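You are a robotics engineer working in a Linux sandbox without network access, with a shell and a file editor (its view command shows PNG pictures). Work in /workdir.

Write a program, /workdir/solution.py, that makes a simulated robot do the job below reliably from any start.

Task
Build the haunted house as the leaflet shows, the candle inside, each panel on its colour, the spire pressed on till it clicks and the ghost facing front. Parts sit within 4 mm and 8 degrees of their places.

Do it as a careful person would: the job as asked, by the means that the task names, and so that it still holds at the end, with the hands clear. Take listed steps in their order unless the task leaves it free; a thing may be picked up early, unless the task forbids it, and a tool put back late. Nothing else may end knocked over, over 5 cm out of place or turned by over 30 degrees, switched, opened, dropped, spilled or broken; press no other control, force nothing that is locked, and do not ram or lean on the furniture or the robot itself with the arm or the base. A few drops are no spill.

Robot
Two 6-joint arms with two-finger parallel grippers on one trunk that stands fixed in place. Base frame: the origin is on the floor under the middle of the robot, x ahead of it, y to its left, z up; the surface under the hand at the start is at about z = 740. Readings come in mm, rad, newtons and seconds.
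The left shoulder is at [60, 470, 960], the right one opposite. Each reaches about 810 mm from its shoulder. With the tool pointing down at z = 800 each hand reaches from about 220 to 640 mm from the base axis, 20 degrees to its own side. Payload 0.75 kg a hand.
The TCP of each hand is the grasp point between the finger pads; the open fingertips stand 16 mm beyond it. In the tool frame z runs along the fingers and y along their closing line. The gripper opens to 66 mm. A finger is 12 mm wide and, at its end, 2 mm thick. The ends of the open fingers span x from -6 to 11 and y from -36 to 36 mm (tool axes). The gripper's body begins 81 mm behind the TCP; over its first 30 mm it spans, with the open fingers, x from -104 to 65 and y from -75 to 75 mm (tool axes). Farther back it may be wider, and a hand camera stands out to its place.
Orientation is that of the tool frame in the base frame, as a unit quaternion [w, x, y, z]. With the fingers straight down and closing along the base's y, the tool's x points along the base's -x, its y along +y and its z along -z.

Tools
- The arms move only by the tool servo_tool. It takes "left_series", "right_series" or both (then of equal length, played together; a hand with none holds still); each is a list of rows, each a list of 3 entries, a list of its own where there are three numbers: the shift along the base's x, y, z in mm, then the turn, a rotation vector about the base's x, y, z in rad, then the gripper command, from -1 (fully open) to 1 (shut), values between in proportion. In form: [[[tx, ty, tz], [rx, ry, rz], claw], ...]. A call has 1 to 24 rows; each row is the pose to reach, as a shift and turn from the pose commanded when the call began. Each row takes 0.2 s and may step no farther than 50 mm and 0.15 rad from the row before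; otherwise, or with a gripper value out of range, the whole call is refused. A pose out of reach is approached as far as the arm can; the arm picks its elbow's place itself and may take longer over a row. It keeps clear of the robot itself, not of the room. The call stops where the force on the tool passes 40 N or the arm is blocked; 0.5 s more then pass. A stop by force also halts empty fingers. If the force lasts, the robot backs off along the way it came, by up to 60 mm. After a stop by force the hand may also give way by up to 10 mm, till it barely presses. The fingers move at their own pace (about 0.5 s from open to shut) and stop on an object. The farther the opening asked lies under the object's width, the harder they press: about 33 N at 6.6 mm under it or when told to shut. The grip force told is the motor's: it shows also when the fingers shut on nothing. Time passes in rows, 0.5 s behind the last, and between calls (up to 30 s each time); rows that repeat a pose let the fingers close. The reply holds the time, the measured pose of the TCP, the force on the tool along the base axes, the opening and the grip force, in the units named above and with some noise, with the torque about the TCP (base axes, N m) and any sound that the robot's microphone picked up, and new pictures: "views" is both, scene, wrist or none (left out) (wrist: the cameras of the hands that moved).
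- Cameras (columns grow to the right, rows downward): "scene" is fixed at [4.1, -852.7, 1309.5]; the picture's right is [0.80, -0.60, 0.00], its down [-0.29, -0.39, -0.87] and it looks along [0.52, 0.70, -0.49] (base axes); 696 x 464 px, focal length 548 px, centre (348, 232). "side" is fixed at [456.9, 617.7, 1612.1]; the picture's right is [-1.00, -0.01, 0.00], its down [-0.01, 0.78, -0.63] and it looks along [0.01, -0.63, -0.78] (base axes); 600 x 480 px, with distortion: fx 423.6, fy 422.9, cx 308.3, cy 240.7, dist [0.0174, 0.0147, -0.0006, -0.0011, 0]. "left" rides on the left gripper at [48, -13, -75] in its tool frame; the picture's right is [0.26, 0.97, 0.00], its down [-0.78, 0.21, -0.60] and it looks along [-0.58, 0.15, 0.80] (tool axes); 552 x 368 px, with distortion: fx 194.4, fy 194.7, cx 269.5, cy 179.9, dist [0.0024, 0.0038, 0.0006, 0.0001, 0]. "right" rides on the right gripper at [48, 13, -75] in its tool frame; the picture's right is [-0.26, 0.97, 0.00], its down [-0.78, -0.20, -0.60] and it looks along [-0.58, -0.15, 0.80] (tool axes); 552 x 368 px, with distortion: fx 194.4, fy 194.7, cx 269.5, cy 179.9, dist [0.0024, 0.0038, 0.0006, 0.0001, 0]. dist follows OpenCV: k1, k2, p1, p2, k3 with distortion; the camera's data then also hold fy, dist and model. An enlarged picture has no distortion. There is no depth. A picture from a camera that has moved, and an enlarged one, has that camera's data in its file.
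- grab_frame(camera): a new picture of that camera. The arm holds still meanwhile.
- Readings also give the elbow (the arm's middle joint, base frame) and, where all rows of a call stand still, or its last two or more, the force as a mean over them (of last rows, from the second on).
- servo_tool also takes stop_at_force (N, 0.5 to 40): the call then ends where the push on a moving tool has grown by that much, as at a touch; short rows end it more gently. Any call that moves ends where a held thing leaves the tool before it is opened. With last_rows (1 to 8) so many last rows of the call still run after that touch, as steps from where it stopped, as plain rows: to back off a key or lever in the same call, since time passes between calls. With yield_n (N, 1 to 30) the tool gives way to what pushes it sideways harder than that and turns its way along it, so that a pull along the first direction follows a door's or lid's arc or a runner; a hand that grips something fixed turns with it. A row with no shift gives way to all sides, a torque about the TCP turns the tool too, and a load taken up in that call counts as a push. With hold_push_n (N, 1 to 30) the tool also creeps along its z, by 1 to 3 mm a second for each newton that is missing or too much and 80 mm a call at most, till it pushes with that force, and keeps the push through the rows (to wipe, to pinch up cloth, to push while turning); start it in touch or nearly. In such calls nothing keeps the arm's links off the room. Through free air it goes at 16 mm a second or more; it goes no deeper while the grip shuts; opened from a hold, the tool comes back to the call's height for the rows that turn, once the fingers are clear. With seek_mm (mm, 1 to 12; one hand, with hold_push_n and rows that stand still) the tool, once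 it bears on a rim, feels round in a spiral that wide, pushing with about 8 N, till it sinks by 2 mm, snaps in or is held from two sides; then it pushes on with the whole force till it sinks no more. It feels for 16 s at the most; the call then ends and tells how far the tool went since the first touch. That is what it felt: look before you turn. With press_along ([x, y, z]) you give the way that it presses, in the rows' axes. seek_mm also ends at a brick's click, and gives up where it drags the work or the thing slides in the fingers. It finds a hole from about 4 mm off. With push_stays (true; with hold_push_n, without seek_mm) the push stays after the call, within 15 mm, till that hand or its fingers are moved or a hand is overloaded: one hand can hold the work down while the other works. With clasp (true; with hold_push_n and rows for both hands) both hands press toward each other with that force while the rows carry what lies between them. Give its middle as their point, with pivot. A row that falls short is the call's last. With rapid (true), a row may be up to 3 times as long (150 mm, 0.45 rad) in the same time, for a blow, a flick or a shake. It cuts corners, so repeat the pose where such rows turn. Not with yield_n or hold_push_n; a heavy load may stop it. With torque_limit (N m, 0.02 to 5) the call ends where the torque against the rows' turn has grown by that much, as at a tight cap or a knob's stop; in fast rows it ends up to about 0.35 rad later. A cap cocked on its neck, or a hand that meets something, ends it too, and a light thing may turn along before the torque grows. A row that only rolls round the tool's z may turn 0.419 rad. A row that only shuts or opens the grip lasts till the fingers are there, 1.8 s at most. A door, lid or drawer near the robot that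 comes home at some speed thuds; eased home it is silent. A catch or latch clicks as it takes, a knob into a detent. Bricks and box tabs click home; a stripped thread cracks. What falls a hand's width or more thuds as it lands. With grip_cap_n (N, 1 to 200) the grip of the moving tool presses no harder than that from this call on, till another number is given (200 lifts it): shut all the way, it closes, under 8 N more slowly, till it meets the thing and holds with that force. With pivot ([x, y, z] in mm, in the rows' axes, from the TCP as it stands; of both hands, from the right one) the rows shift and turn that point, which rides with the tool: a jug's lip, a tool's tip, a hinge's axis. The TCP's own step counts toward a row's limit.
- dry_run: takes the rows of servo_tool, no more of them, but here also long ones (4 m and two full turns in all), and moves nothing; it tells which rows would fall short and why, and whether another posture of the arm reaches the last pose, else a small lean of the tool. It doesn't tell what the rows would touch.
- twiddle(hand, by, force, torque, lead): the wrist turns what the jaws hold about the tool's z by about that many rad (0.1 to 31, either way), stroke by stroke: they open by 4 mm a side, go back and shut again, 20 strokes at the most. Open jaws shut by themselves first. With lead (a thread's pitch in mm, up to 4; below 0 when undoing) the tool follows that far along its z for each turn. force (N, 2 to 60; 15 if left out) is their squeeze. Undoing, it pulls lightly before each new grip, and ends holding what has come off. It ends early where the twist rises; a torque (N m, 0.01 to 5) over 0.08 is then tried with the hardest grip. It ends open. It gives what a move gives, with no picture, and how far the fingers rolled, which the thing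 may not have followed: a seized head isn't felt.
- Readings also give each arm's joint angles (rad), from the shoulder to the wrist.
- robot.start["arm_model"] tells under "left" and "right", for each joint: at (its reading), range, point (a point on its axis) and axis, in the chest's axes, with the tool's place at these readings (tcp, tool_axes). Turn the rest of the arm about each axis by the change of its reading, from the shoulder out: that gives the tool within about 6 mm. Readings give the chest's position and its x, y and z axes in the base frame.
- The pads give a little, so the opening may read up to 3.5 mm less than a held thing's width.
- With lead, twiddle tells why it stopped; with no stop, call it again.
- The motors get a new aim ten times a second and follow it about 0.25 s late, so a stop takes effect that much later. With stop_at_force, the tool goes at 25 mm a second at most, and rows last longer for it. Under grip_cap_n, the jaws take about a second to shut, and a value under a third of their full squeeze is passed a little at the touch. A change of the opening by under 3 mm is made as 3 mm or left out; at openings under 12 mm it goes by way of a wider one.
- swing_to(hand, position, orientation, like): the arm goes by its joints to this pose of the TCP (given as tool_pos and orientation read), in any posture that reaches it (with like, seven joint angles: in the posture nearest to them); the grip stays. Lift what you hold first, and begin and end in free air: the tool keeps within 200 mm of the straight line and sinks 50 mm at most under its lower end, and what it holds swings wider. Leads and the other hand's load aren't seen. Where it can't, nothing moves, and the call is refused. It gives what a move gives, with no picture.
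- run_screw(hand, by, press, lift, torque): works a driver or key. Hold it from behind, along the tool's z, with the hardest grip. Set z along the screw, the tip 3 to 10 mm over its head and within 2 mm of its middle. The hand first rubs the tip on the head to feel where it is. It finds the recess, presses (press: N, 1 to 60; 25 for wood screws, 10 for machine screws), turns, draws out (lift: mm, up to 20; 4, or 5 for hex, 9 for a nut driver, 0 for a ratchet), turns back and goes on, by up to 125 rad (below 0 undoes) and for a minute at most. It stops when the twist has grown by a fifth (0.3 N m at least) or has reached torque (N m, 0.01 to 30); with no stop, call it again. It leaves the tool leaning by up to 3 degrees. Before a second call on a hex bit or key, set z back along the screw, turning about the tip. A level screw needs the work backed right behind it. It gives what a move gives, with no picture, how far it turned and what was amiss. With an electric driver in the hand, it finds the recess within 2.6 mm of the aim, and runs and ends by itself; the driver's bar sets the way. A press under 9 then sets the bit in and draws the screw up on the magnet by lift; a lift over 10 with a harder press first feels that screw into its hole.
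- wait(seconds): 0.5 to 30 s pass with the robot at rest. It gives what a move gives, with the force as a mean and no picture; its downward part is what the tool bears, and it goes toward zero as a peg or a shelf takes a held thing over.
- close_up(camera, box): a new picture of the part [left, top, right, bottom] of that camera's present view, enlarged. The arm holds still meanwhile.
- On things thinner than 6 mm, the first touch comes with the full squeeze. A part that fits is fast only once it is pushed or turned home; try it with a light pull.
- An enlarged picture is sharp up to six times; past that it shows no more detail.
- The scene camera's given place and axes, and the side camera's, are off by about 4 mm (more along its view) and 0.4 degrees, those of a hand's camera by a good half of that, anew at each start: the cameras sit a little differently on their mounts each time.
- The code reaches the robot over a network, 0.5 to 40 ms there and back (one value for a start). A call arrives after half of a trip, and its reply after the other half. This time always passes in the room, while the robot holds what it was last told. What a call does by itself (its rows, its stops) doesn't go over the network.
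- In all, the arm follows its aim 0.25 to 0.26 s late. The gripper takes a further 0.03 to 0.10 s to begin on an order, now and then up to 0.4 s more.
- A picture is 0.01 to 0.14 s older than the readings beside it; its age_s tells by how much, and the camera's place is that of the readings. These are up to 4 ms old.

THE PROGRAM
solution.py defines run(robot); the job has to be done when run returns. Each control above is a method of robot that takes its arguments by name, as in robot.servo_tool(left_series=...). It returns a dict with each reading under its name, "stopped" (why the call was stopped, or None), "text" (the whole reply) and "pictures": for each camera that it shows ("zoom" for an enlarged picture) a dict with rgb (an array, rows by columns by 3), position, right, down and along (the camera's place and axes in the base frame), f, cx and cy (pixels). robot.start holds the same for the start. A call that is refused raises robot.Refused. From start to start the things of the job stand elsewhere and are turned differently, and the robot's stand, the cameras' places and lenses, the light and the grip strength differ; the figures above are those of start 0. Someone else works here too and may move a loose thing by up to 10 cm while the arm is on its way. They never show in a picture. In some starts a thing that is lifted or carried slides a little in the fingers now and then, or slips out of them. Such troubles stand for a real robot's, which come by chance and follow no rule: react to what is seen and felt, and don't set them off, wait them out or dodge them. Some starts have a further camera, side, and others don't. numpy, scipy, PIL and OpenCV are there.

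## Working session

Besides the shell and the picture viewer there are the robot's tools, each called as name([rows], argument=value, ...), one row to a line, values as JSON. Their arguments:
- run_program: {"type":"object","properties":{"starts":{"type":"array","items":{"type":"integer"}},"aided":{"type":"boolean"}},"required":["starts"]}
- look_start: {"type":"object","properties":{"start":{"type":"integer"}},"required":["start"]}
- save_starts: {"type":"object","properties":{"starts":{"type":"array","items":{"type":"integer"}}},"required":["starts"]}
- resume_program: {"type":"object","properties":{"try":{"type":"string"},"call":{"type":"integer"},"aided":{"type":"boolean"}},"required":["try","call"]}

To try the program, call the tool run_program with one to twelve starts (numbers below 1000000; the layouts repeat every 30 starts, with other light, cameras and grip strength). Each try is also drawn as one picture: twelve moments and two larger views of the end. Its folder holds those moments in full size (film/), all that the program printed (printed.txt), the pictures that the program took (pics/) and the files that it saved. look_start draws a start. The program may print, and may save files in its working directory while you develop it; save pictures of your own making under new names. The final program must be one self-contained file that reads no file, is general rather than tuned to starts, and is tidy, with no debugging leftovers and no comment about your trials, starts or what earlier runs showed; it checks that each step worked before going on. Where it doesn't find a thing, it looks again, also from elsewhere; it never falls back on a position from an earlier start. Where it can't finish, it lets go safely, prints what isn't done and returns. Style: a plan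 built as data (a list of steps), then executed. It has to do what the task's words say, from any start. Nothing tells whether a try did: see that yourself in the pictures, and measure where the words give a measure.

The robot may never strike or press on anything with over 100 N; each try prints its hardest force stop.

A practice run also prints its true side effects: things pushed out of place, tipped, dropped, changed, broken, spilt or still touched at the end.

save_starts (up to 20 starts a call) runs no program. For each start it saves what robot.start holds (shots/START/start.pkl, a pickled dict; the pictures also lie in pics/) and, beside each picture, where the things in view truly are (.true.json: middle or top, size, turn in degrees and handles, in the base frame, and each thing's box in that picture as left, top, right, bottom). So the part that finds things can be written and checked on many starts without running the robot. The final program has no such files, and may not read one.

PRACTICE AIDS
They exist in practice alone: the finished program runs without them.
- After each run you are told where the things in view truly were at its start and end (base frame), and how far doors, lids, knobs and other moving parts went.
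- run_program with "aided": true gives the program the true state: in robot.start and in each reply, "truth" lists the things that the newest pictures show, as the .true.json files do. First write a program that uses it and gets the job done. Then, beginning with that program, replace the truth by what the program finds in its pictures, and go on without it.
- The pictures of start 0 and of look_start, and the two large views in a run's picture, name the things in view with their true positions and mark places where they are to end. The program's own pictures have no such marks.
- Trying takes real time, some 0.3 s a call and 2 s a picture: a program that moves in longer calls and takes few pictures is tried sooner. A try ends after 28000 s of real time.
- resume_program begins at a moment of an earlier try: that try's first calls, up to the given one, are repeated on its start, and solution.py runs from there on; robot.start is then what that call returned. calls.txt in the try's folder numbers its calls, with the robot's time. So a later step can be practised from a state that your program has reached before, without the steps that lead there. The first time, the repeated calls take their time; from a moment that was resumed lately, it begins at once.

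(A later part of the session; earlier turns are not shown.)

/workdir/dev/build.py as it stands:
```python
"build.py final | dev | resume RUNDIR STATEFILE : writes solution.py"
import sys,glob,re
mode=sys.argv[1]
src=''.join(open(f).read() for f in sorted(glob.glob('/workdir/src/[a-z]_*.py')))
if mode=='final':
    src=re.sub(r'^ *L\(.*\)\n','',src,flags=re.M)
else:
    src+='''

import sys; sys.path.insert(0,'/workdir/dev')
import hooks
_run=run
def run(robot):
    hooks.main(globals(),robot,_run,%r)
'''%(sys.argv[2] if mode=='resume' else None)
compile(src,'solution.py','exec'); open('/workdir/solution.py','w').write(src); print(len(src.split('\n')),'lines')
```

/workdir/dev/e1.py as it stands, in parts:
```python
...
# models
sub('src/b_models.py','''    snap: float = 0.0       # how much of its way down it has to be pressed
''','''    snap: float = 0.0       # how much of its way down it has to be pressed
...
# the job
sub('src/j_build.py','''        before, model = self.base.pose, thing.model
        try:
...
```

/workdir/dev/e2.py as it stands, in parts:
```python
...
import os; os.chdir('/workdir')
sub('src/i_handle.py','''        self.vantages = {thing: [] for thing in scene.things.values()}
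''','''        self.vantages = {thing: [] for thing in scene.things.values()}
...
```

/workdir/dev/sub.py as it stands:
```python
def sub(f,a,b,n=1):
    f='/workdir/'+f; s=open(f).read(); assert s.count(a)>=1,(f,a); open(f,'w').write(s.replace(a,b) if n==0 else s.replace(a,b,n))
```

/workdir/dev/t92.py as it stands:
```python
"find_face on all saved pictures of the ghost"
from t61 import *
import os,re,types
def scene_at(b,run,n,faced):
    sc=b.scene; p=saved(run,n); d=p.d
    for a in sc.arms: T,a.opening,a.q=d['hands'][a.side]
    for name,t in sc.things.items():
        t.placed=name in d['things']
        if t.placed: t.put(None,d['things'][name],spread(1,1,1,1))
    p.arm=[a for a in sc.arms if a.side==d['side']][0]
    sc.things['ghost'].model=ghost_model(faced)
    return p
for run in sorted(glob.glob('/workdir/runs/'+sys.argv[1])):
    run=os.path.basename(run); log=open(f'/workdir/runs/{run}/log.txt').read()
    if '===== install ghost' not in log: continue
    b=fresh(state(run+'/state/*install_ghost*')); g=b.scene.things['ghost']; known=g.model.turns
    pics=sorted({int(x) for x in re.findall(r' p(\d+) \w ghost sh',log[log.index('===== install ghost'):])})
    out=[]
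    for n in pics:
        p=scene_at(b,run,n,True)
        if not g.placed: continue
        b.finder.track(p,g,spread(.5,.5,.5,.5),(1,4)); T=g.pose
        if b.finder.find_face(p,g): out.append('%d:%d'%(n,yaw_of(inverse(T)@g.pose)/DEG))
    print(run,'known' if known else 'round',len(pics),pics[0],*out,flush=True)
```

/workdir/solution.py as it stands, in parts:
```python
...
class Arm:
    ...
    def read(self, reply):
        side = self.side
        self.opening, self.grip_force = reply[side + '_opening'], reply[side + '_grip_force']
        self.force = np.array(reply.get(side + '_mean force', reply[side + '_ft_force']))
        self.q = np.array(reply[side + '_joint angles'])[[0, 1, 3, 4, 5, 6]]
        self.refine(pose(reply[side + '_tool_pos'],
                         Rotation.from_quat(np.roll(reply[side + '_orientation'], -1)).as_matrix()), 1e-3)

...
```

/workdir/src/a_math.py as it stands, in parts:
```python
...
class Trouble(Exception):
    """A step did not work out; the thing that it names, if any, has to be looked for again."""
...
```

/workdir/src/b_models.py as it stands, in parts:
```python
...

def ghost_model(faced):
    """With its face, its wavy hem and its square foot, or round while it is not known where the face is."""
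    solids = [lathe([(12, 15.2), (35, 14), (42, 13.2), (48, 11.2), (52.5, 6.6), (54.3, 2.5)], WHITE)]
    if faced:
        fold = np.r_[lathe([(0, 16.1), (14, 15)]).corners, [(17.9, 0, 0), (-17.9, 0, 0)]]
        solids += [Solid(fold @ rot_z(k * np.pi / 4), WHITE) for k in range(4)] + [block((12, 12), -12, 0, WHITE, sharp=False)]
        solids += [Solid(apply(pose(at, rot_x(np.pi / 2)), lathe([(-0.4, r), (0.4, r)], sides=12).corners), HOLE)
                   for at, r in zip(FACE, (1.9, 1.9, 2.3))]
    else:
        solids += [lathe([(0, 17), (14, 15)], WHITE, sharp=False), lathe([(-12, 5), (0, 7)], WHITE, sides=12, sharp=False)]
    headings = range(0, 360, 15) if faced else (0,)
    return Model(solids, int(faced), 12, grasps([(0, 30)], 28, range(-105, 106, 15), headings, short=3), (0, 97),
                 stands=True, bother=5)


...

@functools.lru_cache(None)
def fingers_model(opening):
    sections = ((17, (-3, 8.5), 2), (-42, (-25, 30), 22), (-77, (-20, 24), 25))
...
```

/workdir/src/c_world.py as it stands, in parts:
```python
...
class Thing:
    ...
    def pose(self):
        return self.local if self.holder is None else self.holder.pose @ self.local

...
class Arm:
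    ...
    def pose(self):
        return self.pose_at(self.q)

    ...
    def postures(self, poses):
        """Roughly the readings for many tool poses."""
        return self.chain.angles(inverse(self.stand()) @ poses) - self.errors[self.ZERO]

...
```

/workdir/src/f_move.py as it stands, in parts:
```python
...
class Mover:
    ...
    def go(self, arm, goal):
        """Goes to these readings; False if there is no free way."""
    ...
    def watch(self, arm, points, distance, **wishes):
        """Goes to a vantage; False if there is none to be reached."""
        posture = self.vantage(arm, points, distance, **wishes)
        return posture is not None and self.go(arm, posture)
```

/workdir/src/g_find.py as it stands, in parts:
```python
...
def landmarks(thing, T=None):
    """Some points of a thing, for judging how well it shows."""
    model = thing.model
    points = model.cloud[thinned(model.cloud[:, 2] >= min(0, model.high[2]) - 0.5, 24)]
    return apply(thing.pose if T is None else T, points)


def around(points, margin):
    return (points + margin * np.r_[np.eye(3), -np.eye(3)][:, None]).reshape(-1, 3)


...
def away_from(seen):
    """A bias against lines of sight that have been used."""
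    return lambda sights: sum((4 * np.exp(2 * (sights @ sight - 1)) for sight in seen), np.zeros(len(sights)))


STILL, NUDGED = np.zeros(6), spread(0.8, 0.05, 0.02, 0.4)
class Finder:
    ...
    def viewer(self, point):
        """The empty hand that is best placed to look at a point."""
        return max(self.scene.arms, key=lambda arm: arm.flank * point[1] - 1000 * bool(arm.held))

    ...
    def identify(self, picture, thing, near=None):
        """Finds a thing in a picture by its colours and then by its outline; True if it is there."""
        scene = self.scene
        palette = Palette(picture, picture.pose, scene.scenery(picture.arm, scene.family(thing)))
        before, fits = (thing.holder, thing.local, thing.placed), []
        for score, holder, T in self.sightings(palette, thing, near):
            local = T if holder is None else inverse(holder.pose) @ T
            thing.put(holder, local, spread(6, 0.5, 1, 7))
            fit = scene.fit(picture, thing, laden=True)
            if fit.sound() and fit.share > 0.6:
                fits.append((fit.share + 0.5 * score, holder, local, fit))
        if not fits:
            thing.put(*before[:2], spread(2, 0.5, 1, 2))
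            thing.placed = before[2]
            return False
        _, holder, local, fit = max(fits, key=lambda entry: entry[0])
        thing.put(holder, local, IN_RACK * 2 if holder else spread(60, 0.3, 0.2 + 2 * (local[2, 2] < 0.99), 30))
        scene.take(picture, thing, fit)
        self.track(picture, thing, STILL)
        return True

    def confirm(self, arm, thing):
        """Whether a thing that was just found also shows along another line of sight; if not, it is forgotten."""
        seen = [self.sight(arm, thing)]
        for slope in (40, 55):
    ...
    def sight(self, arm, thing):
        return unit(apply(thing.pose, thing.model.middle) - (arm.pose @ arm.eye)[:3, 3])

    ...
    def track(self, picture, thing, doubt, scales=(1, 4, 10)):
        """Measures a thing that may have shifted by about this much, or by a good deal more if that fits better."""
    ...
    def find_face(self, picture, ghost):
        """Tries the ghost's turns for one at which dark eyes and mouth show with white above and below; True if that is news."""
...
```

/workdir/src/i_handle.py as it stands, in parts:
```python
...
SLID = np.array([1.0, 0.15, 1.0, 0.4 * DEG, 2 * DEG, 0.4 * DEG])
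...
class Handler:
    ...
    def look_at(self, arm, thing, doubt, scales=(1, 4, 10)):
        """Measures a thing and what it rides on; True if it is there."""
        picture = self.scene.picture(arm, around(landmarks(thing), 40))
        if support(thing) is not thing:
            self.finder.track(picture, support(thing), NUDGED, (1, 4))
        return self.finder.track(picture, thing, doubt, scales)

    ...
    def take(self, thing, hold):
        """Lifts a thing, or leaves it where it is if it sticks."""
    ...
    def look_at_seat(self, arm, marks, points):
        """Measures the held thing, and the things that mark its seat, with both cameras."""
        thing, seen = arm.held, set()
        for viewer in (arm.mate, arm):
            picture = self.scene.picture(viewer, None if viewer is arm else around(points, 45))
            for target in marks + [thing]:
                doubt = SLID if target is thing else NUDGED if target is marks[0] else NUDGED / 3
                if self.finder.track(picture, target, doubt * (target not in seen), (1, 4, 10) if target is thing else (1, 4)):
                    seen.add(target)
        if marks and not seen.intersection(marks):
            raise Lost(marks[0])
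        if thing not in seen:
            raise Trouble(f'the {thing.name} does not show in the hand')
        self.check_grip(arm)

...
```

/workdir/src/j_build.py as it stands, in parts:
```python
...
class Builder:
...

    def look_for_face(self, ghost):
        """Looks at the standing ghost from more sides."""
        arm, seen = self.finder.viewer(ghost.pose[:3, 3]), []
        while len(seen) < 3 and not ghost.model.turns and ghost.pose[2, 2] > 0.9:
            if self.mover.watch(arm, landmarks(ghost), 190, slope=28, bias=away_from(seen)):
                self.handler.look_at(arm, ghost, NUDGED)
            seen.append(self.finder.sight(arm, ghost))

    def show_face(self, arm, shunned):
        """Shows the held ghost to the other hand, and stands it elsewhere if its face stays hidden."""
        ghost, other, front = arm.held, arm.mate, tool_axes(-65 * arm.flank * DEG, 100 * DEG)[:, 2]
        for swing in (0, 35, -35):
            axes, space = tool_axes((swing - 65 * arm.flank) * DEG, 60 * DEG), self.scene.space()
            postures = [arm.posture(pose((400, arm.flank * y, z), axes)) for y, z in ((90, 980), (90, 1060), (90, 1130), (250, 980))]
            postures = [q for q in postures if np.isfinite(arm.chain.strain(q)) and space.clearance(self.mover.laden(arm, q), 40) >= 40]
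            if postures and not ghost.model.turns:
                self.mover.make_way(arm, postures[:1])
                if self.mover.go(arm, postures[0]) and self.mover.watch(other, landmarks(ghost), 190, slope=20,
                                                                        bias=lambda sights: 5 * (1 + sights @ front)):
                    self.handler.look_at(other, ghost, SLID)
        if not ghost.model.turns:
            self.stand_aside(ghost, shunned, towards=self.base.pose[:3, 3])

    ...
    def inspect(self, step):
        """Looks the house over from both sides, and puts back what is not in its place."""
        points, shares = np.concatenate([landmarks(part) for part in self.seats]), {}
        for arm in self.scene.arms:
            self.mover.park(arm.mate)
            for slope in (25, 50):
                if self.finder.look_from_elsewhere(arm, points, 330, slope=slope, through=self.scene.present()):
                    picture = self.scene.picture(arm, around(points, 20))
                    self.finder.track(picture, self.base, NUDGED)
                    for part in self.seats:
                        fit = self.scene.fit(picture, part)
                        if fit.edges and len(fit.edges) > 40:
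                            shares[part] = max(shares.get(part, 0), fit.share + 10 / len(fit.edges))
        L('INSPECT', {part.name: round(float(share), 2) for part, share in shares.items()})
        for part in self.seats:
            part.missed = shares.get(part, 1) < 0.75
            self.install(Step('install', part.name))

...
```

View /tmp/m.png

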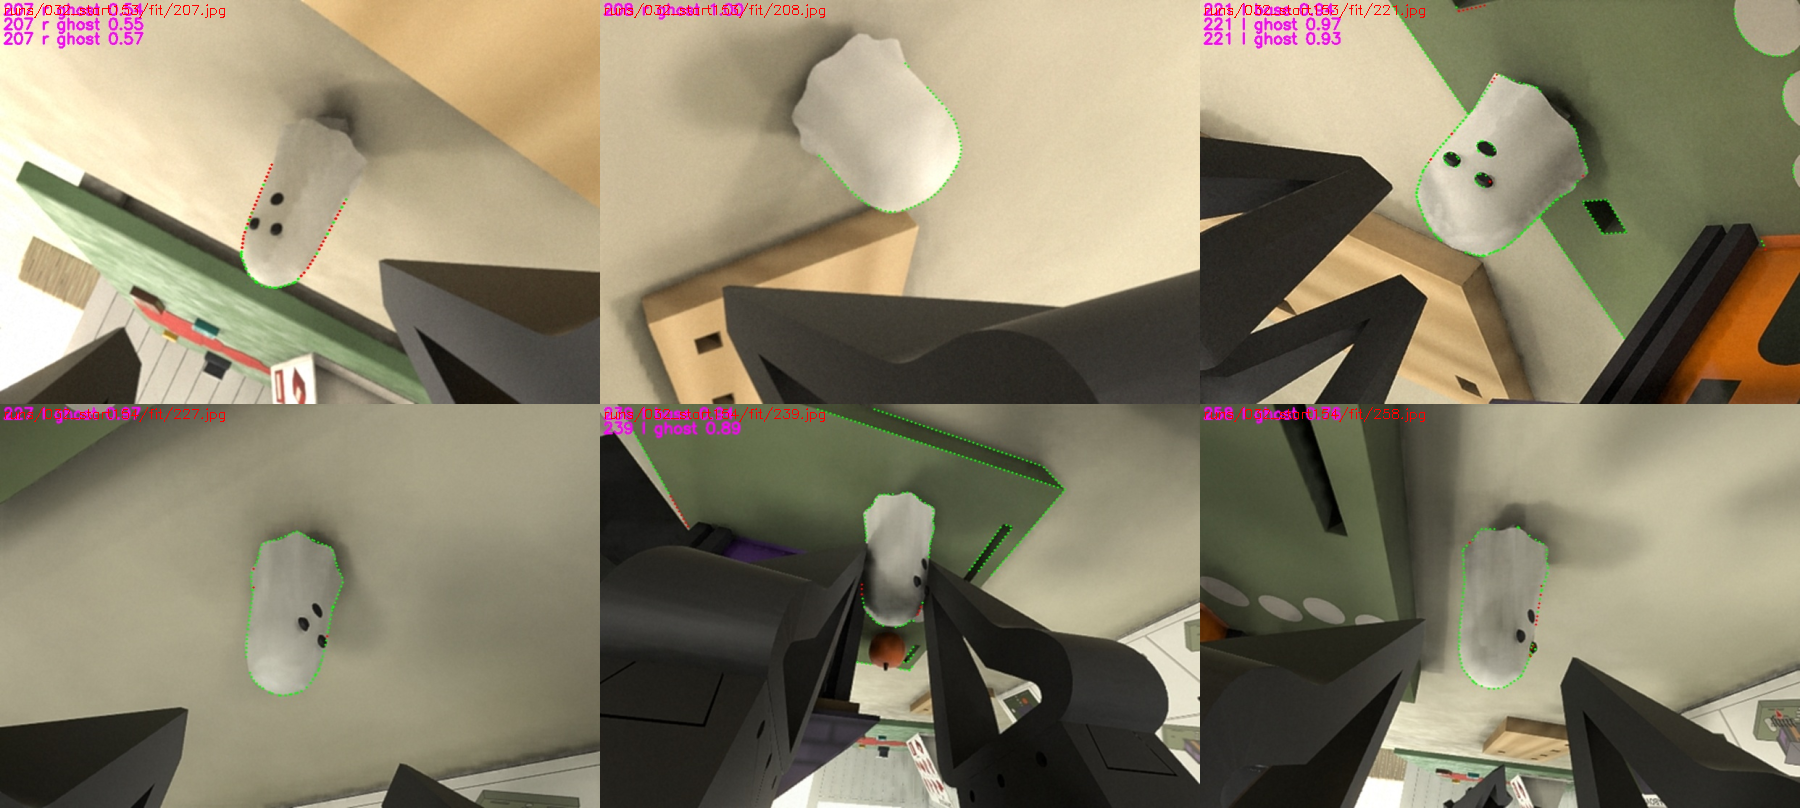

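```bash
cd /workdir && python - <<'EOF'
import sys
sys.path.insert(0,'dev')
from sub import sub
sub('src/g_find.py','''        scene.take(picture, thing, fit)
        self.track(picture, thing, STILL)
        return True
''','''        scene.take(picture, thing, fit)
        if thing.name == 'ghost':
            thing.model = ghost_model(False)
            self.find_face(picture, thing)
        self.track(picture, thing, STILL)
        return True
''')
sub('src/i_handle.py','''                    seen.add(target)
        if marks''','''                    seen.add(target)
            if marks and thing.name == 'ghost' and thing.model.turns and self.finder.find_face(picture, thing):
                raise Trouble('the ghost faces another way')
        if marks''')
sub('src/j_build.py','''    def look_for_face(self, ghost):
        """Looks at the standing ghost from more sides."""
        arm, seen = self.finder.viewer(ghost.pose[:3, 3]), []
        while len(seen) < 3 and not ghost.model.turns and ghost.pose[2, 2] > 0.9:
            if self.mover.watch(arm, landmarks(ghost), 190, slope=28, bias=away_from(seen)):
                self.handler.look_at(arm, ghost, NUDGED)
            seen.append(self.finder.sight(arm, ghost))
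''','''    def look_at_face(self, arm, ghost, doubt, **wishes):
        if self.mover.watch(arm, landmarks(ghost), 190, **wishes):
            picture = self.scene.picture(arm, around(landmarks(ghost), 40))
            self.finder.track(picture, ghost, doubt)
            self.finder.find_face(picture, ghost)

    def look_for_face(self, ghost):
        """Looks at the standing ghost from more sides."""
        arm, seen = self.finder.viewer(ghost.pose[:3, 3]), []
        while len(seen) < 4 and not ghost.model.turns and ghost.pose[2, 2] > 0.9:
            self.look_at_face(arm, ghost, NUDGED, slope=28, bias=away_from(seen))
            seen.append(self.finder.sight(arm, ghost))
''')
sub('src/j_build.py','''        ghost, other, front = arm.held, arm.mate, tool_axes''','''        ghost, front = arm.held, tool_axes''')
sub('src/j_build.py','''                if self.mover.go(arm, postures[0]) and self.mover.watch(other, landmarks(ghost), 190, slope=20,
                                                                        bias=lambda sights: 5 * (1 + sights @ front)):
                    self.handler.look_at(other, ghost, SLID)
''','''                if self.mover.go(arm, postures[0]):
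                    self.look_at_face(arm.mate, ghost, SLID, slope=20, bias=lambda sights: 5 * (1 + sights @ front))
''')
EOF
cd dev; time python t92.py '02[678]*'
```

```text
026_start106 known 14 210
026_start108 known 14 183
026_start109 known 14 171
026_start111 known 16 187
026_start112 known 30 179
026_start113 round 18 177 178:-118
026_start114 known 15 178
026_start115 round 72 190 235:-157
026_start117 round 21 174 175:-175
026_start118 known 17 188
026_start119 known 33 188
026_start124 round 43 208 212:109
027_start126 known 16 231
027_start127 known 28 179
027_start128 known 17 189
027_start129 known 27 202
027_start130 known 15 206
027_start131 known 15 209
027_start132 known 15 201
027_start133 round 18 211 212:-110
027_start135 known 14 197
027_start148 known 16 206
028_start136 known 15 201
028_start137 round 29 231 233:59
028_start138 known 15 202
028_start139 known 15 191
028_start140 round 38 219 220:174 241:-83
028_start141 known 15 189
028_start142 known 27 213
028_start143 known 15 184
028_start144 known 12 195
028_start145 round 29 229 242:-169
028_start146 known 15 199
028_start147 round 19 197 198:-176 200:-117
real	1m27.804s
user	2m30.461s
sys	0m1.635s
```

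```bash
cd /workdir && python - <<'EOF'
import sys
sys.path.insert(0,'dev')
from sub import sub
sub('src/b_models.py','''def ghost_model(faced):''','''@functools.lru_cache(None)
def ghost_model(faced):''')
sub('src/j_build.py','''                    self.finder.track(picture, self.base, NUDGED)
                    for part''','''                    self.finder.track(picture, self.base, NUDGED)
                    self.finder.find_face(picture, self.scene.things['ghost'])
                    for part''')
EOF
python dev/build.py dev && python -c "import ast;ast.parse(open('solution.py').read())"
```

```text
2630 lines
```

run_program(starts=[154,151,161,162,163,164,165,166,167,168,169,170])

```text
start 154: the program ran to its end; ended at 1461 s after 915 calls; force stops 0; side effects: none; picture: runs/033_start154/film.png
truly, at the start (base frame, mm): haunted house base middle [459.0, -9.0, 761.0], turned 84.0 degrees; battery candle middle [333.0, 218.0, 767.0], turned 50.0 degrees; corner post middle [632.0, -273.0, 810.0], turned -98.0 degrees; corner post middle [624.0, -330.0, 810.0], turned -98.0 degrees; corner post middle [615.0, -387.0, 810.0], turned -98.0 degrees; corner post middle [607.0, -445.0, 810.0], turned -98.0 degrees; door panel middle [573.0, 397.0, 795.0], turned -101.0 degrees; bat panel middle [479.0, 416.0, 795.0], turned -101.0 degrees; cat panel middle [621.0, 388.0, 795.0], turned -101.0 degrees; web panel middle [526.0, 406.0, 795.0], turned -101.0 degrees; ceiling plate middle [330.0, 358.0, 784.0], turned -103.0 degrees; house roof middle [408.0, -344.0, 775.0], turned -173.0 degrees; bare tree middle [599.0, 266.0, 811.0], turned -101.0 degrees; little ghost middle [513.0, -510.0, 754.0], turned -8.0 degrees; picket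 fence middle [458.0, 294.0, 773.0], turned -101.0 degrees; picket fence middle [528.0, 280.0, 773.0], turned -101.0 degrees
truly, at the end (base frame, mm): haunted house base middle [373.0, 49.0, 761.0], turned 82.0 degrees; battery candle middle [333.0, 56.0, 785.0], turned 128.0 degrees; corner post middle [376.0, -2.0, 822.0], turned -8.0 degrees; corner post middle [391.0, 97.0, 822.0], turned -8.0 degrees; corner post middle [277.0, 13.0, 822.0], turned -9.0 degrees; corner post middle [292.0, 111.0, 822.0], turned -8.0 degrees; door panel middle [383.0, 47.0, 821.0], turned -98.0 degrees; bat panel middle [341.0, 104.0, 821.0], turned 171.0 degrees; cat panel middle [327.0, 5.0, 821.0], turned 172.0 degrees; web panel middle [285.0, 62.0, 821.0], turned 82.0 degrees; ceiling plate middle [333.0, 54.0, 916.0], turned 172.0 degrees; house roof middle [333.0, 54.0, 913.0], turned 172.0 degrees; bare tree middle [318.0, -52.0, 823.0], turned -99.0 degrees; little ghost middle [413.0, 150.0, 792.0], turned 81.0 degrees; picket fence middle [455.0, -49.0, 785.0], turned 81.0 degrees; picket fence middle [480.0, 119.0, 785.0], turned -98.0 degrees
The haunted house is built.
time 1693 cpu 136

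start 151: the program ran to its end; ended at 1417 s after 863 calls; force stops 0; side effects: none; picture: runs/033_start151/film.png
truly, at the start (base frame, mm): haunted house base middle [413.0, -73.0, 761.0], turned 88.0 degrees; battery candle middle [456.0, 117.0, 767.0], turned -112.0 degrees; corner post middle [627.0, -316.0, 810.0], turned -101.0 degrees; corner post middle [616.0, -373.0, 810.0], turned -101.0 degrees; corner post middle [605.0, -429.0, 810.0], turned -101.0 degrees; corner post middle [594.0, -486.0, 810.0], turned -101.0 degrees; door panel middle [627.0, 276.0, 795.0], turned -89.0 degrees; bat panel middle [531.0, 275.0, 795.0], turned -89.0 degrees; cat panel middle [675.0, 277.0, 795.0], turned -89.0 degrees; web panel middle [579.0, 276.0, 795.0], turned -89.0 degrees; ceiling plate middle [391.0, 416.0, 784.0], turned -93.0 degrees; house roof middle [380.0, -444.0, 775.0], turned -110.0 degrees; bare tree middle [679.0, 153.0, 811.0], turned -89.0 degrees; little ghost middle [523.0, -555.0, 754.0], turned 172.0 degrees; picket fence middle [535.0, 151.0, 773.0], turned -89.0 degrees; picket fence middle [607.0, 152.0, 773.0], turned -89.0 degrees
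truly, at the end (base frame, mm): haunted house base middle [414.0, -73.0, 761.0], turned 88.0 degrees; battery candle middle [374.0, -72.0, 785.0], turned -80.0 degrees; corner post middle [422.0, -123.0, 822.0], turned -2.0 degrees; corner post middle [425.0, -23.0, 822.0], turned -2.0 degrees; corner post middle [322.0, -120.0, 822.0], turned -2.0 degrees; corner post middle [325.0, -20.0, 822.0], turned -1.0 degrees; door panel middle [423.0, -73.0, 821.0], turned -91.0 degrees; bat panel middle [375.0, -21.0, 821.0], turned -1.0 degrees; cat panel middle [372.0, -121.0, 821.0], turned -1.0 degrees; web panel middle [324.0, -70.0, 821.0], turned -91.0 degrees; ceiling plate middle [374.0, -72.0, 916.0], turned 89.0 degrees; house roof middle [374.0, -71.0, 913.0], turned -92.0 degrees; bare tree middle [371.0, -180.0, 823.0], turned -91.0 degrees; little ghost middle [442.0, 32.0, 792.0], turned 88.0 degrees; picket fence middle [506.0, -161.0, 785.0], turned -91.0 degrees; picket fence middle [510.0, 10.0, 785.0], turned -92.0 degrees
the orange panel has slid in the fingers; trying again
The haunted house is built.
time 1705 cpu 117

start 161: the program ran to its end; ended at 882 s after 493 calls; force stops 0; side effects: none; picture: runs/033_start161/film.png
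truly, at the start (base frame, mm): haunted house base middle [498.0, -22.0, 761.0], turned 14.0 degrees; battery candle middle [290.0, 238.0, 767.0], turned 50.0 degrees; corner post middle [603.0, -253.0, 810.0], turned -80.0 degrees; corner post middle [613.0, -310.0, 810.0], turned -80.0 degrees; corner post middle [623.0, -367.0, 810.0], turned -80.0 degrees; corner post middle [633.0, -424.0, 810.0], turned -80.0 degrees; door panel middle [556.0, 367.0, 795.0], turned -93.0 degrees; bat panel middle [461.0, 373.0, 795.0], turned -93.0 degrees; cat panel middle [604.0, 364.0, 795.0], turned -93.0 degrees; web panel middle [509.0, 370.0, 795.0], turned -93.0 degrees; ceiling plate middle [328.0, 357.0, 784.0], turned -84.0 degrees; house roof middle [356.0, -398.0, 775.0], turned 159.0 degrees; bare tree middle [599.0, 240.0, 811.0], turned -93.0 degrees; little ghost middle [562.0, -407.0, 780.0], turned -80.0 degrees; picket fence middle [455.0, 249.0, 773.0], turned -93.0 degrees; picket fence middle [527.0, 245.0, 773.0], turned -93.0 degrees
truly, at the end (base frame, mm): haunted house base middle [368.0, -4.0, 761.0], turned 25.0 degrees; battery candle middle [350.0, 32.0, 785.0], turned -31.0 degrees; corner post middle [327.0, -35.0, 822.0], turned -65.0 degrees; corner post middle [417.0, 8.0, 822.0], turned -65.0 degrees; corner post middle [284.0, 56.0, 822.0], turned -65.0 degrees; corner post middle [375.0, 99.0, 822.0], turned -66.0 degrees; door panel middle [524.0, 516.0, 742.0], turned -65.0 degrees; bat panel middle [466.0, 372.0, 795.0], turned -93.0 degrees; cat panel middle [306.0, 10.0, 821.0], turned -64.0 degrees; web panel middle [330.0, 78.0, 821.0], turned 25.0 degrees; ceiling plate middle [328.0, 357.0, 784.0], turned -84.0 degrees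; house roof middle [356.0, -398.0, 775.0], turned 159.0 degrees; bare tree middle [599.0, 240.0, 811.0], turned -93.0 degrees; little ghost middle [563.0, -406.0, 780.0], turned -80.0 degrees; picket fence middle [455.0, 249.0, 773.0], turned -93.0 degrees; picket fence middle [527.0, 245.0, 773.0], turned -93.0 degrees
the orange panel slipped out; trying again
Stopped: the orange panel is nowhere to be seen. Not done: install orange panel, install purple panel, install ceiling, install roof, install spire, install pumpkin, install ghost, install tree, install fence 1, install fence 2, inspect base
time 1027 cpu 90

start 162: the program ran to its end; ended at 1400 s after 872 calls; force stops 0; side effects: none; picture: runs/033_start162/film.png
truly, at the start (base frame, mm): haunted house base middle [515.0, 15.0, 761.0], turned -87.0 degrees; battery candle middle [476.0, 211.0, 767.0], turned 86.0 degrees; corner post middle [620.0, -178.0, 810.0], turned -90.0 degrees; corner post middle [620.0, -236.0, 810.0], turned -90.0 degrees; corner post middle [620.0, -294.0, 810.0], turned -90.0 degrees; corner post middle [620.0, -352.0, 810.0], turned -90.0 degrees; door panel middle [593.0, 472.0, 795.0], turned -87.0 degrees; bat panel middle [497.0, 466.0, 795.0], turned -87.0 degrees; cat panel middle [641.0, 475.0, 795.0], turned -87.0 degrees; web panel middle [545.0, 469.0, 795.0], turned -87.0 degrees; ceiling plate middle [380.0, 401.0, 784.0], turned -79.0 degrees; house roof middle [406.0, -304.0, 775.0], turned -21.0 degrees; bare tree middle [651.0, 351.0, 811.0], turned -87.0 degrees; little ghost middle [447.0, -449.0, 773.0], turned -36.0 degrees; picket fence middle [507.0, 343.0, 773.0], turned -87.0 degrees; picket fence middle [579.0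, 347.0, 773.0], turned -87.0 degrees
truly, at the end (base frame, mm): haunted house base middle [381.0, 45.0, 761.0], turned -83.0 degrees; battery candle middle [420.0, 50.0, 785.0], turned 79.0 degrees; corner post middle [365.0, 93.0, 822.0], turned 7.0 degrees; corner post middle [376.0, -6.0, 822.0], turned 7.0 degrees; corner post middle [465.0, 105.0, 822.0], turned 7.0 degrees; corner post middle [476.0, 6.0, 822.0], turned -83.0 degrees; door panel middle [370.0, 44.0, 821.0], turned -84.0 degrees; bat panel middle [426.0, 0.0, 821.0], turned -173.0 degrees; cat panel middle [415.0, 99.0, 821.0], turned 7.0 degrees; web panel middle [470.0, 56.0, 821.0], turned -83.0 degrees; ceiling plate middle [421.0, 50.0, 916.0], turned -84.0 degrees; house roof middle [421.0, 50.0, 913.0], turned -173.0 degrees; bare tree middle [408.0, 156.0, 823.0], turned -83.0 degrees; little ghost middle [368.0, -63.0, 792.0], turned -84.0 degrees; picket fence middle [277.0, 118.0, 785.0], turned -83.0 degrees; picket fence middle [296.0, -51.0, 785.0], turned -84.0 degrees
The haunted house is built.
time 1624 cpu 122

start 163: the program ran to its end; ended at 1309 s after 802 calls; force stops 0; side effects: none; picture: runs/033_start163/film.png
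truly, at the start (base frame, mm): haunted house base middle [493.0, 27.0, 761.0], turned -91.0 degrees; battery candle middle [288.0, 150.0, 767.0], turned -86.0 degrees; corner post middle [594.0, -211.0, 810.0], turned -90.0 degrees; corner post middle [594.0, -269.0, 810.0], turned -90.0 degrees; corner post middle [594.0, -327.0, 810.0], turned -90.0 degrees; corner post middle [594.0, -385.0, 810.0], turned -90.0 degrees; door panel middle [535.0, 379.0, 795.0], turned -89.0 degrees; bat panel middle [439.0, 377.0, 795.0], turned -89.0 degrees; cat panel middle [583.0, 381.0, 795.0], turned -89.0 degrees; web panel middle [487.0, 378.0, 795.0], turned -89.0 degrees; ceiling plate middle [307.0, 337.0, 784.0], turned -171.0 degrees; house roof middle [365.0, -317.0, 775.0], turned -142.0 degrees; bare tree middle [588.0, 257.0, 811.0], turned -89.0 degrees; little ghost middle [406.0, -470.0, 773.0], turned -118.0 degrees; picket fence middle [444.0, 253.0, 773.0], turned -89.0 degrees; picket fence middle [516.0, 255.0, 773.0], turned -89.0 degrees
truly, at the end (base frame, mm): haunted house base middle [357.0, 44.0, 761.0], turned -89.0 degrees; battery candle middle [396.0, 45.0, 785.0], turned 75.0 degrees; corner post middle [347.0, 94.0, 822.0], turned 1.0 degrees; corner post middle [348.0, -6.0, 822.0], turned 1.0 degrees; corner post middle [447.0, 95.0, 822.0], turned -89.0 degrees; corner post middle [448.0, -5.0, 822.0], turned -90.0 degrees; door panel middle [348.0, 44.0, 821.0], turned -90.0 degrees; bat panel middle [398.0, -5.0, 821.0], turned 0.0 degrees; cat panel middle [398.0, 94.0, 821.0], turned 0.0 degrees; web panel middle [447.0, 45.0, 821.0], turned -89.0 degrees; ceiling plate middle [398.0, 44.0, 916.0], turned 1.0 degrees; house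 roof middle [398.0, 44.0, 913.0], turned -180.0 degrees; bare tree middle [396.0, 152.0, 823.0], turned -89.0 degrees; little ghost middle [333.0, -62.0, 792.0], turned -89.0 degrees; picket fence middle [261.0, 128.0, 785.0], turned -90.0 degrees; picket fence middle [263.0, -42.0, 785.0], turned -89.0 degrees
the post 3 is not where it was; trying again
The haunted house is built.
time 1541 cpu 119

start 164: the program ran to its end; ended at 1356 s after 856 calls; force stops 0; side effects: none; picture: runs/033_start164/film.png
truly, at the start (base frame, mm): haunted house base middle [433.0, 92.0, 761.0], turned -170.0 degrees; battery candle middle [385.0, 317.0, 767.0], turned -138.0 degrees; corner post middle [606.0, -186.0, 810.0], turned -115.0 degrees; corner post middle [582.0, -238.0, 810.0], turned -115.0 degrees; corner post middle [557.0, -291.0, 810.0], turned -115.0 degrees; corner post middle [533.0, -344.0, 810.0], turned -115.0 degrees; door panel middle [564.0, 452.0, 795.0], turned -93.0 degrees; bat panel middle [468.0, 457.0, 795.0], turned -93.0 degrees; cat panel middle [612.0, 450.0, 795.0], turned -93.0 degrees; web panel middle [516.0, 455.0, 795.0], turned -93.0 degrees; ceiling plate middle [332.0, 446.0, 784.0], turned -94.0 degrees; house roof middle [329.0, -332.0, 775.0], turned 83.0 degrees; bare tree middle [608.0, 326.0, 811.0], turned -93.0 degrees; little ghost middle [484.0, -289.0, 780.0], turned -115.0 degrees; picket fence middle [464.0, 333.0, 773.0], turned -93.0 degrees; picket fence middle [536.0, 329.0, 773.0], turned -93.0 degrees
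truly, at the end (base frame, mm): haunted house base middle [362.0, 94.0, 761.0], turned -175.0 degrees; battery candle middle [365.0, 54.0, 785.0], turned -176.0 degrees; corner post middle [411.0, 109.0, 822.0], turned 4.0 degrees; corner post middle [312.0, 100.0, 822.0], turned 5.0 degrees; corner post middle [420.0, 9.0, 822.0], turned 5.0 degrees; corner post middle [320.0, 0.0, 822.0], turned 5.0 degrees; door panel middle [362.0, 105.0, 821.0], turned 5.0 degrees; bat panel middle [316.0, 50.0, 821.0], turned -85.0 degrees; cat panel middle [415.0, 59.0, 821.0], turned 95.0 degrees; web panel middle [370.0, 4.0, 821.0], turned 5.0 degrees; ceiling plate middle [366.0, 54.0, 916.0], turned -175.0 degrees; house roof middle [366.0, 54.0, 913.0], turned -85.0 degrees; bare tree middle [473.0, 63.0, 823.0], turned 4.0 degrees; little ghost middle [255.0, 110.0, 792.0], turned -176.0 degrees; picket fence middle [439.0, 196.0, 785.0], turned 5.0 degrees; picket fence middle [269.0, 181.0, 785.0], turned -175.0 degrees
The haunted house is built.
time 1573 cpu 129

start 165: the program ran to its end; ended at 1420 s after 873 calls; force stops 0; side effects: none; picture: runs/033_start165/film.png
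truly, at the start (base frame, mm): haunted house base middle [472.0, -2.0, 761.0], turned 86.0 degrees; battery candle middle [293.0, 155.0, 767.0], turned -72.0 degrees; corner post middle [564.0, -252.0, 810.0], turned -88.0 degrees; corner post middle [566.0, -310.0, 810.0], turned -88.0 degrees; corner post middle [568.0, -368.0, 810.0], turned -88.0 degrees; corner post middle [570.0, -426.0, 810.0], turned -88.0 degrees; door panel middle [549.0, 362.0, 795.0], turned -82.0 degrees; bat panel middle [454.0, 349.0, 795.0], turned -82.0 degrees; cat panel middle [597.0, 369.0, 795.0], turned -82.0 degrees; web panel middle [501.0, 356.0, 795.0], turned -82.0 degrees; ceiling plate middle [322.0, 383.0, 784.0], turned -86.0 degrees; house roof middle [356.0, -434.0, 775.0], turned 159.0 degrees; bare tree middle [616.0, 246.0, 811.0], turned -82.0 degrees; little ghost middle [502.0, -400.0, 780.0], turned -88.0 degrees; picket fence middle [473.0, 227.0, 773.0], turned -82.0 degrees; picket fence middle [544.0, 236.0, 773.0], turned -82.0 degrees
truly, at the end (base frame, mm): haunted house base middle [382.0, 13.0, 761.0], turned 87.0 degrees; battery candle middle [341.0, 14.0, 785.0], turned -124.0 degrees; corner post middle [389.0, -38.0, 822.0], turned -3.0 degrees; corner post middle [395.0, 62.0, 822.0], turned -3.0 degrees; corner post middle [289.0, -32.0, 822.0], turned -3.0 degrees; corner post middle [295.0, 68.0, 822.0], turned -3.0 degrees; door panel middle [392.0, 13.0, 821.0], turned -93.0 degrees; bat panel middle [345.0, 65.0, 821.0], turned -3.0 degrees; cat panel middle [339.0, -35.0, 821.0], turned -3.0 degrees; web panel middle [292.0, 18.0, 821.0], turned -93.0 degrees; ceiling plate middle [342.0, 15.0, 916.0], turned 86.0 degrees; house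 roof middle [342.0, 16.0, 913.0], turned -3.0 degrees; bare tree middle [336.0, -93.0, 823.0], turned -93.0 degrees; little ghost middle [413.0, 117.0, 792.0], turned 87.0 degrees; picket fence middle [472.0, -78.0, 785.0], turned 87.0 degrees; picket fence middle [482.0, 92.0, 785.0], turned -93.0 degrees
the spire is not where it was; trying again
The haunted house is built.
time 1661 cpu 121

start 166: the program ran to its end; ended at 1346 s after 847 calls; force stops 0; side effects: none; picture: runs/033_start166/film.png
truly, at the start (base frame, mm): haunted house base middle [506.0, -20.0, 761.0], turned -102.0 degrees; battery candle middle [370.0, 185.0, 767.0], turned 90.0 degrees; corner post middle [570.0, -228.0, 810.0], turned -90.0 degrees; corner post middle [570.0, -286.0, 810.0], turned -90.0 degrees; corner post middle [570.0, -344.0, 810.0], turned -90.0 degrees; corner post middle [570.0, -402.0, 810.0], turned -90.0 degrees; door panel middle [567.0, 401.0, 795.0], turned -87.0 degrees; bat panel middle [471.0, 396.0, 795.0], turned -87.0 degrees; cat panel middle [615.0, 404.0, 795.0], turned -87.0 degrees; web panel middle [519.0, 398.0, 795.0], turned -87.0 degrees; ceiling plate middle [330.0, 365.0, 784.0], turned -98.0 degrees; house roof middle [355.0, -333.0, 775.0], turned 106.0 degrees; bare tree middle [624.0, 280.0, 811.0], turned -87.0 degrees; little ghost middle [420.0, -469.0, 773.0], turned 69.0 degrees; picket fence middle [481.0, 272.0, 773.0], turned -87.0 degrees; picket fence middle [553.0, 276.0, 773.0], turned -87.0 degrees
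truly, at the end (base frame, mm): haunted house base middle [373.0, 54.0, 761.0], turned -99.0 degrees; battery candle middle [412.0, 48.0, 785.0], turned -41.0 degrees; corner post middle [371.0, 105.0, 822.0], turned -9.0 degrees; corner post middle [355.0, 6.0, 822.0], turned -9.0 degrees; corner post middle [470.0, 89.0, 822.0], turned -100.0 degrees; corner post middle [454.0, -10.0, 822.0], turned -10.0 degrees; door panel middle [363.0, 55.0, 821.0], turned -99.0 degrees; bat panel middle [404.0, -1.0, 821.0], turned -10.0 degrees; cat panel middle [421.0, 97.0, 821.0], turned -9.0 degrees; web panel middle [462.0, 39.0, 821.0], turned -99.0 degrees; ceiling plate middle [413.0, 47.0, 916.0], turned 81.0 degrees; house roof middle [412.0, 47.0, 913.0], turned -99.0 degrees; bare tree middle [430.0, 154.0, 823.0], turned -99.0 degrees; little ghost middle [331.0, -46.0, 792.0], turned -99.0 degrees; picket fence middle [294.0, 153.0, 785.0], turned -99.0 degrees; picket fence middle [266.0, -14.0, 785.0], turned -100.0 degrees
The haunted house is built.
time 1580 cpu 120

start 167: the program ran to its end; ended at 1465 s after 877 calls; force stops 0; side effects: none; picture: runs/033_start167/film.png
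truly, at the start (base frame, mm): haunted house base middle [464.0, -4.0, 761.0], turned -153.0 degrees; battery candle middle [317.0, 240.0, 767.0], turned -154.0 degrees; corner post middle [520.0, -225.0, 810.0], turned -93.0 degrees; corner post middle [517.0, -283.0, 810.0], turned -93.0 degrees; corner post middle [514.0, -341.0, 810.0], turned -93.0 degrees; corner post middle [512.0, -399.0, 810.0], turned -93.0 degrees; door panel middle [546.0, 373.0, 795.0], turned -89.0 degrees; bat panel middle [450.0, 370.0, 795.0], turned -89.0 degrees; cat panel middle [594.0, 374.0, 795.0], turned -89.0 degrees; web panel middle [498.0, 371.0, 795.0], turned -89.0 degrees; ceiling plate middle [339.0, 362.0, 784.0], turned 82.0 degrees; house roof middle [323.0, -398.0, 775.0], turned -1.0 degrees; bare tree middle [599.0, 250.0, 811.0], turned -89.0 degrees; little ghost middle [619.0, -441.0, 773.0], turned 55.0 degrees; picket fence middle [455.0, 247.0, 773.0], turned -89.0 degrees; picket fence middle [527.0, 248.0, 773.0], turned -89.0 degrees
truly, at the end (base frame, mm): haunted house base middle [352.0, -40.0, 761.0], turned -164.0 degrees; battery candle middle [362.0, -78.0, 785.0], turned 139.0 degrees; corner post middle [397.0, -16.0, 822.0], turned -74.0 degrees; corner post middle [301.0, -44.0, 822.0], turned -74.0 degrees; corner post middle [426.0, -112.0, 822.0], turned -74.0 degrees; corner post middle [330.0, -140.0, 822.0], turned -74.0 degrees; door panel middle [350.0, -30.0, 821.0], turned -163.0 degrees; bat panel middle [315.0, -93.0, 821.0], turned -74.0 degrees; cat panel middle [412.0, -64.0, 821.0], turned -73.0 degrees; web panel middle [378.0, -126.0, 821.0], turned -164.0 degrees; ceiling plate middle [363.0, -78.0, 916.0], turned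 107.0 degrees; house roof middle [363.0, -79.0, 913.0], turned -73.0 degrees; bare tree middle [467.0, -47.0, 823.0], turned -163.0 degrees; little ghost middle [243.0, -45.0, 792.0], turned -164.0 degrees; picket fence middle [407.0, 75.0, 785.0], turned -164.0 degrees; picket fence middle [243.0, 27.0, 785.0], turned -164.0 degrees
the ghost is not where it was; trying again
The haunted house is built.
time 1722 cpu 133

start 168: the program ran to its end; ended at 1210 s after 761 calls; force stops 0; side effects: none; picture: runs/033_start168/film.png
truly, at the start (base frame, mm): haunted house base middle [472.0, 84.0, 761.0], turned -97.0 degrees; battery candle middle [305.0, 223.0, 767.0], turned 130.0 degrees; corner post middle [567.0, -162.0, 810.0], turned -73.0 degrees; corner post middle [583.0, -218.0, 810.0], turned -73.0 degrees; corner post middle [600.0, -274.0, 810.0], turned -73.0 degrees; corner post middle [617.0, -329.0, 810.0], turned -73.0 degrees; door panel middle [576.0, 499.0, 795.0], turned -93.0 degrees; bat panel middle [480.0, 504.0, 795.0], turned -93.0 degrees; cat panel middle [624.0, 496.0, 795.0], turned -93.0 degrees; web panel middle [528.0, 501.0, 795.0], turned -93.0 degrees; ceiling plate middle [326.0, 466.0, 784.0], turned 80.0 degrees; house roof middle [343.0, -235.0, 775.0], turned -140.0 degrees; bare tree middle [619.0, 372.0, 811.0], turned -93.0 degrees; little ghost middle [544.0, -321.0, 780.0], turned -73.0 degrees; picket fence middle [475.0, 380.0, 773.0], turned -93.0 degrees; picket fence middle [547.0, 376.0, 773.0], turned -93.0 degrees
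truly, at the end (base frame, mm): haunted house base middle [353.0, 41.0, 761.0], turned -101.0 degrees; battery candle middle [391.0, 33.0, 785.0], turned -157.0 degrees; corner post middle [353.0, 92.0, 822.0], turned -11.0 degrees; corner post middle [333.0, -6.0, 822.0], turned -11.0 degrees; corner post middle [451.0, 72.0, 822.0], turned -11.0 degrees; corner post middle [432.0, -26.0, 822.0], turned -11.0 degrees; door panel middle [344.0, 43.0, 821.0], turned 78.0 degrees; bat panel middle [382.0, -17.0, 821.0], turned 169.0 degrees; cat panel middle [402.0, 82.0, 821.0], turned 169.0 degrees; web panel middle [442.0, 23.0, 821.0], turned 79.0 degrees; ceiling plate middle [393.0, 34.0, 916.0], turned -11.0 degrees; house roof middle [393.0, 34.0, 913.0], turned 169.0 degrees; bare tree middle [414.0, 139.0, 823.0], turned -101.0 degrees; little ghost middle [307.0, -58.0, 792.0], turned -101.0 degrees; picket fence middle [277.0, 143.0, 785.0], turned -101.0 degrees; picket fence middle [243.0, -24.0, 785.0], turned -101.0 degrees
The haunted house is built.
time 1446 cpu 118

start 169: the program ran to its end; ended at 1386 s after 845 calls; force stops 0; side effects: none; picture: runs/033_start169/film.png
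truly, at the start (base frame, mm): haunted house base middle [426.0, -73.0, 761.0], turned -3.0 degrees; battery candle middle [397.0, 121.0, 767.0], turned 178.0 degrees; corner post middle [602.0, -323.0, 810.0], turned -79.0 degrees; corner post middle [613.0, -380.0, 810.0], turned -79.0 degrees; corner post middle [625.0, -436.0, 810.0], turned -79.0 degrees; corner post middle [636.0, -493.0, 810.0], turned -79.0 degrees; door panel middle [561.0, 285.0, 795.0], turned -89.0 degrees; bat panel middle [465.0, 284.0, 795.0], turned -89.0 degrees; cat panel middle [609.0, 286.0, 795.0], turned -89.0 degrees; web panel middle [513.0, 285.0, 795.0], turned -89.0 degrees; ceiling plate middle [336.0, 240.0, 784.0], turned -84.0 degrees; house roof middle [349.0, -412.0, 775.0], turned -115.0 degrees; bare tree middle [613.0, 162.0, 811.0], turned -89.0 degrees; little ghost middle [565.0, -478.0, 780.0], turned -79.0 degrees; picket fence middle [469.0, 160.0, 773.0], turned -89.0 degrees; picket fence middle [541.0, 161.0, 773.0], turned -89.0 degrees
truly, at the end (base frame, mm): haunted house base middle [373.0, -43.0, 761.0], turned 2.0 degrees; battery candle middle [370.0, -3.0, 785.0], turned -4.0 degrees; corner post middle [323.0, -55.0, 822.0], turned 2.0 degrees; corner post middle [423.0, -51.0, 822.0], turned 2.0 degrees; corner post middle [319.0, 45.0, 822.0], turned 3.0 degrees; corner post middle [419.0, 49.0, 822.0], turned 92.0 degrees; door panel middle [374.0, -52.0, 821.0], turned 2.0 degrees; bat panel middle [422.0, -1.0, 821.0], turned -88.0 degrees; cat panel middle [322.0, -5.0, 821.0], turned -88.0 degrees; web panel middle [370.0, 47.0, 821.0], turned 2.0 degrees; ceiling plate middle [371.0, -3.0, 916.0], turned 3.0 degrees; house roof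 middle [371.0, -2.0, 913.0], turned 93.0 degrees; bare tree middle [264.0, -7.0, 823.0], turned 2.0 degrees; little ghost middle [479.0, -64.0, 792.0], turned 2.0 degrees; picket fence middle [292.0, -141.0, 785.0], turned -178.0 degrees; picket fence middle [461.0, -135.0, 785.0], turned 2.0 degrees
the candle is not where it was; trying again
the orange panel is not where it was; trying again
The haunted house is built.
time 1692 cpu 121

start 170: the program ran to its end; ended at 1590 s after 990 calls; force stops 0; side effects: none; picture: runs/033_start170/film.png
truly, at the start (base frame, mm): haunted house base middle [419.0, -81.0, 761.0], turned 176.0 degrees; battery candle middle [359.0, 164.0, 767.0], turned -87.0 degrees; corner post middle [548.0, -294.0, 810.0], turned -85.0 degrees; corner post middle [553.0, -351.0, 810.0], turned -85.0 degrees; corner post middle [559.0, -409.0, 810.0], turned -85.0 degrees; corner post middle [564.0, -467.0, 810.0], turned -85.0 degrees; door panel middle [513.0, 250.0, 795.0], turned -89.0 degrees; bat panel middle [417.0, 249.0, 795.0], turned -89.0 degrees; cat panel middle [561.0, 250.0, 795.0], turned -89.0 degrees; web panel middle [465.0, 249.0, 795.0], turned -89.0 degrees; ceiling plate middle [297.0, 382.0, 784.0], turned 159.0 degrees; house roof middle [348.0, -386.0, 775.0], turned -1.0 degrees; bare tree middle [564.0, 126.0, 811.0], turned -89.0 degrees; little ghost middle [591.0, -541.0, 773.0], turned 179.0 degrees; picket fence middle [420.0, 125.0, 773.0], turned -89.0 degrees; picket fence middle [492.0, 126.0, 773.0], turned -89.0 degrees
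truly, at the end (base frame, mm): haunted house base middle [352.0, -58.0, 761.0], turned 170.0 degrees; battery candle middle [344.0, -98.0, 785.0], turned -138.0 degrees; corner post middle [403.0, -56.0, 822.0], turned -9.0 degrees; corner post middle [305.0, -39.0, 822.0], turned -10.0 degrees; corner post middle [386.0, -155.0, 822.0], turned -10.0 degrees; corner post middle [287.0, -138.0, 822.0], turned -10.0 degrees; door panel middle [354.0, -48.0, 821.0], turned -10.0 degrees; bat panel middle [297.0, -88.0, 821.0], turned -100.0 degrees; cat panel middle [394.0, -106.0, 821.0], turned 80.0 degrees; web panel middle [337.0, -146.0, 821.0], turned 170.0 degrees; ceiling plate middle [346.0, -97.0, 916.0], turned 170.0 degrees; house roof middle [346.0, -97.0, 913.0], turned 80.0 degrees; bare tree middle [451.0, -116.0, 823.0], turned 170.0 degrees; little ghost middle [252.0, -14.0, 792.0], turned 169.0 degrees; picket fence middle [452.0, 21.0, 785.0], turned -10.0 degrees; picket fence middle [285.0, 51.0, 785.0], turned -10.0 degrees
the pumpkin is not where it was; trying again
The haunted house is built.
time 1888 cpu 136
```

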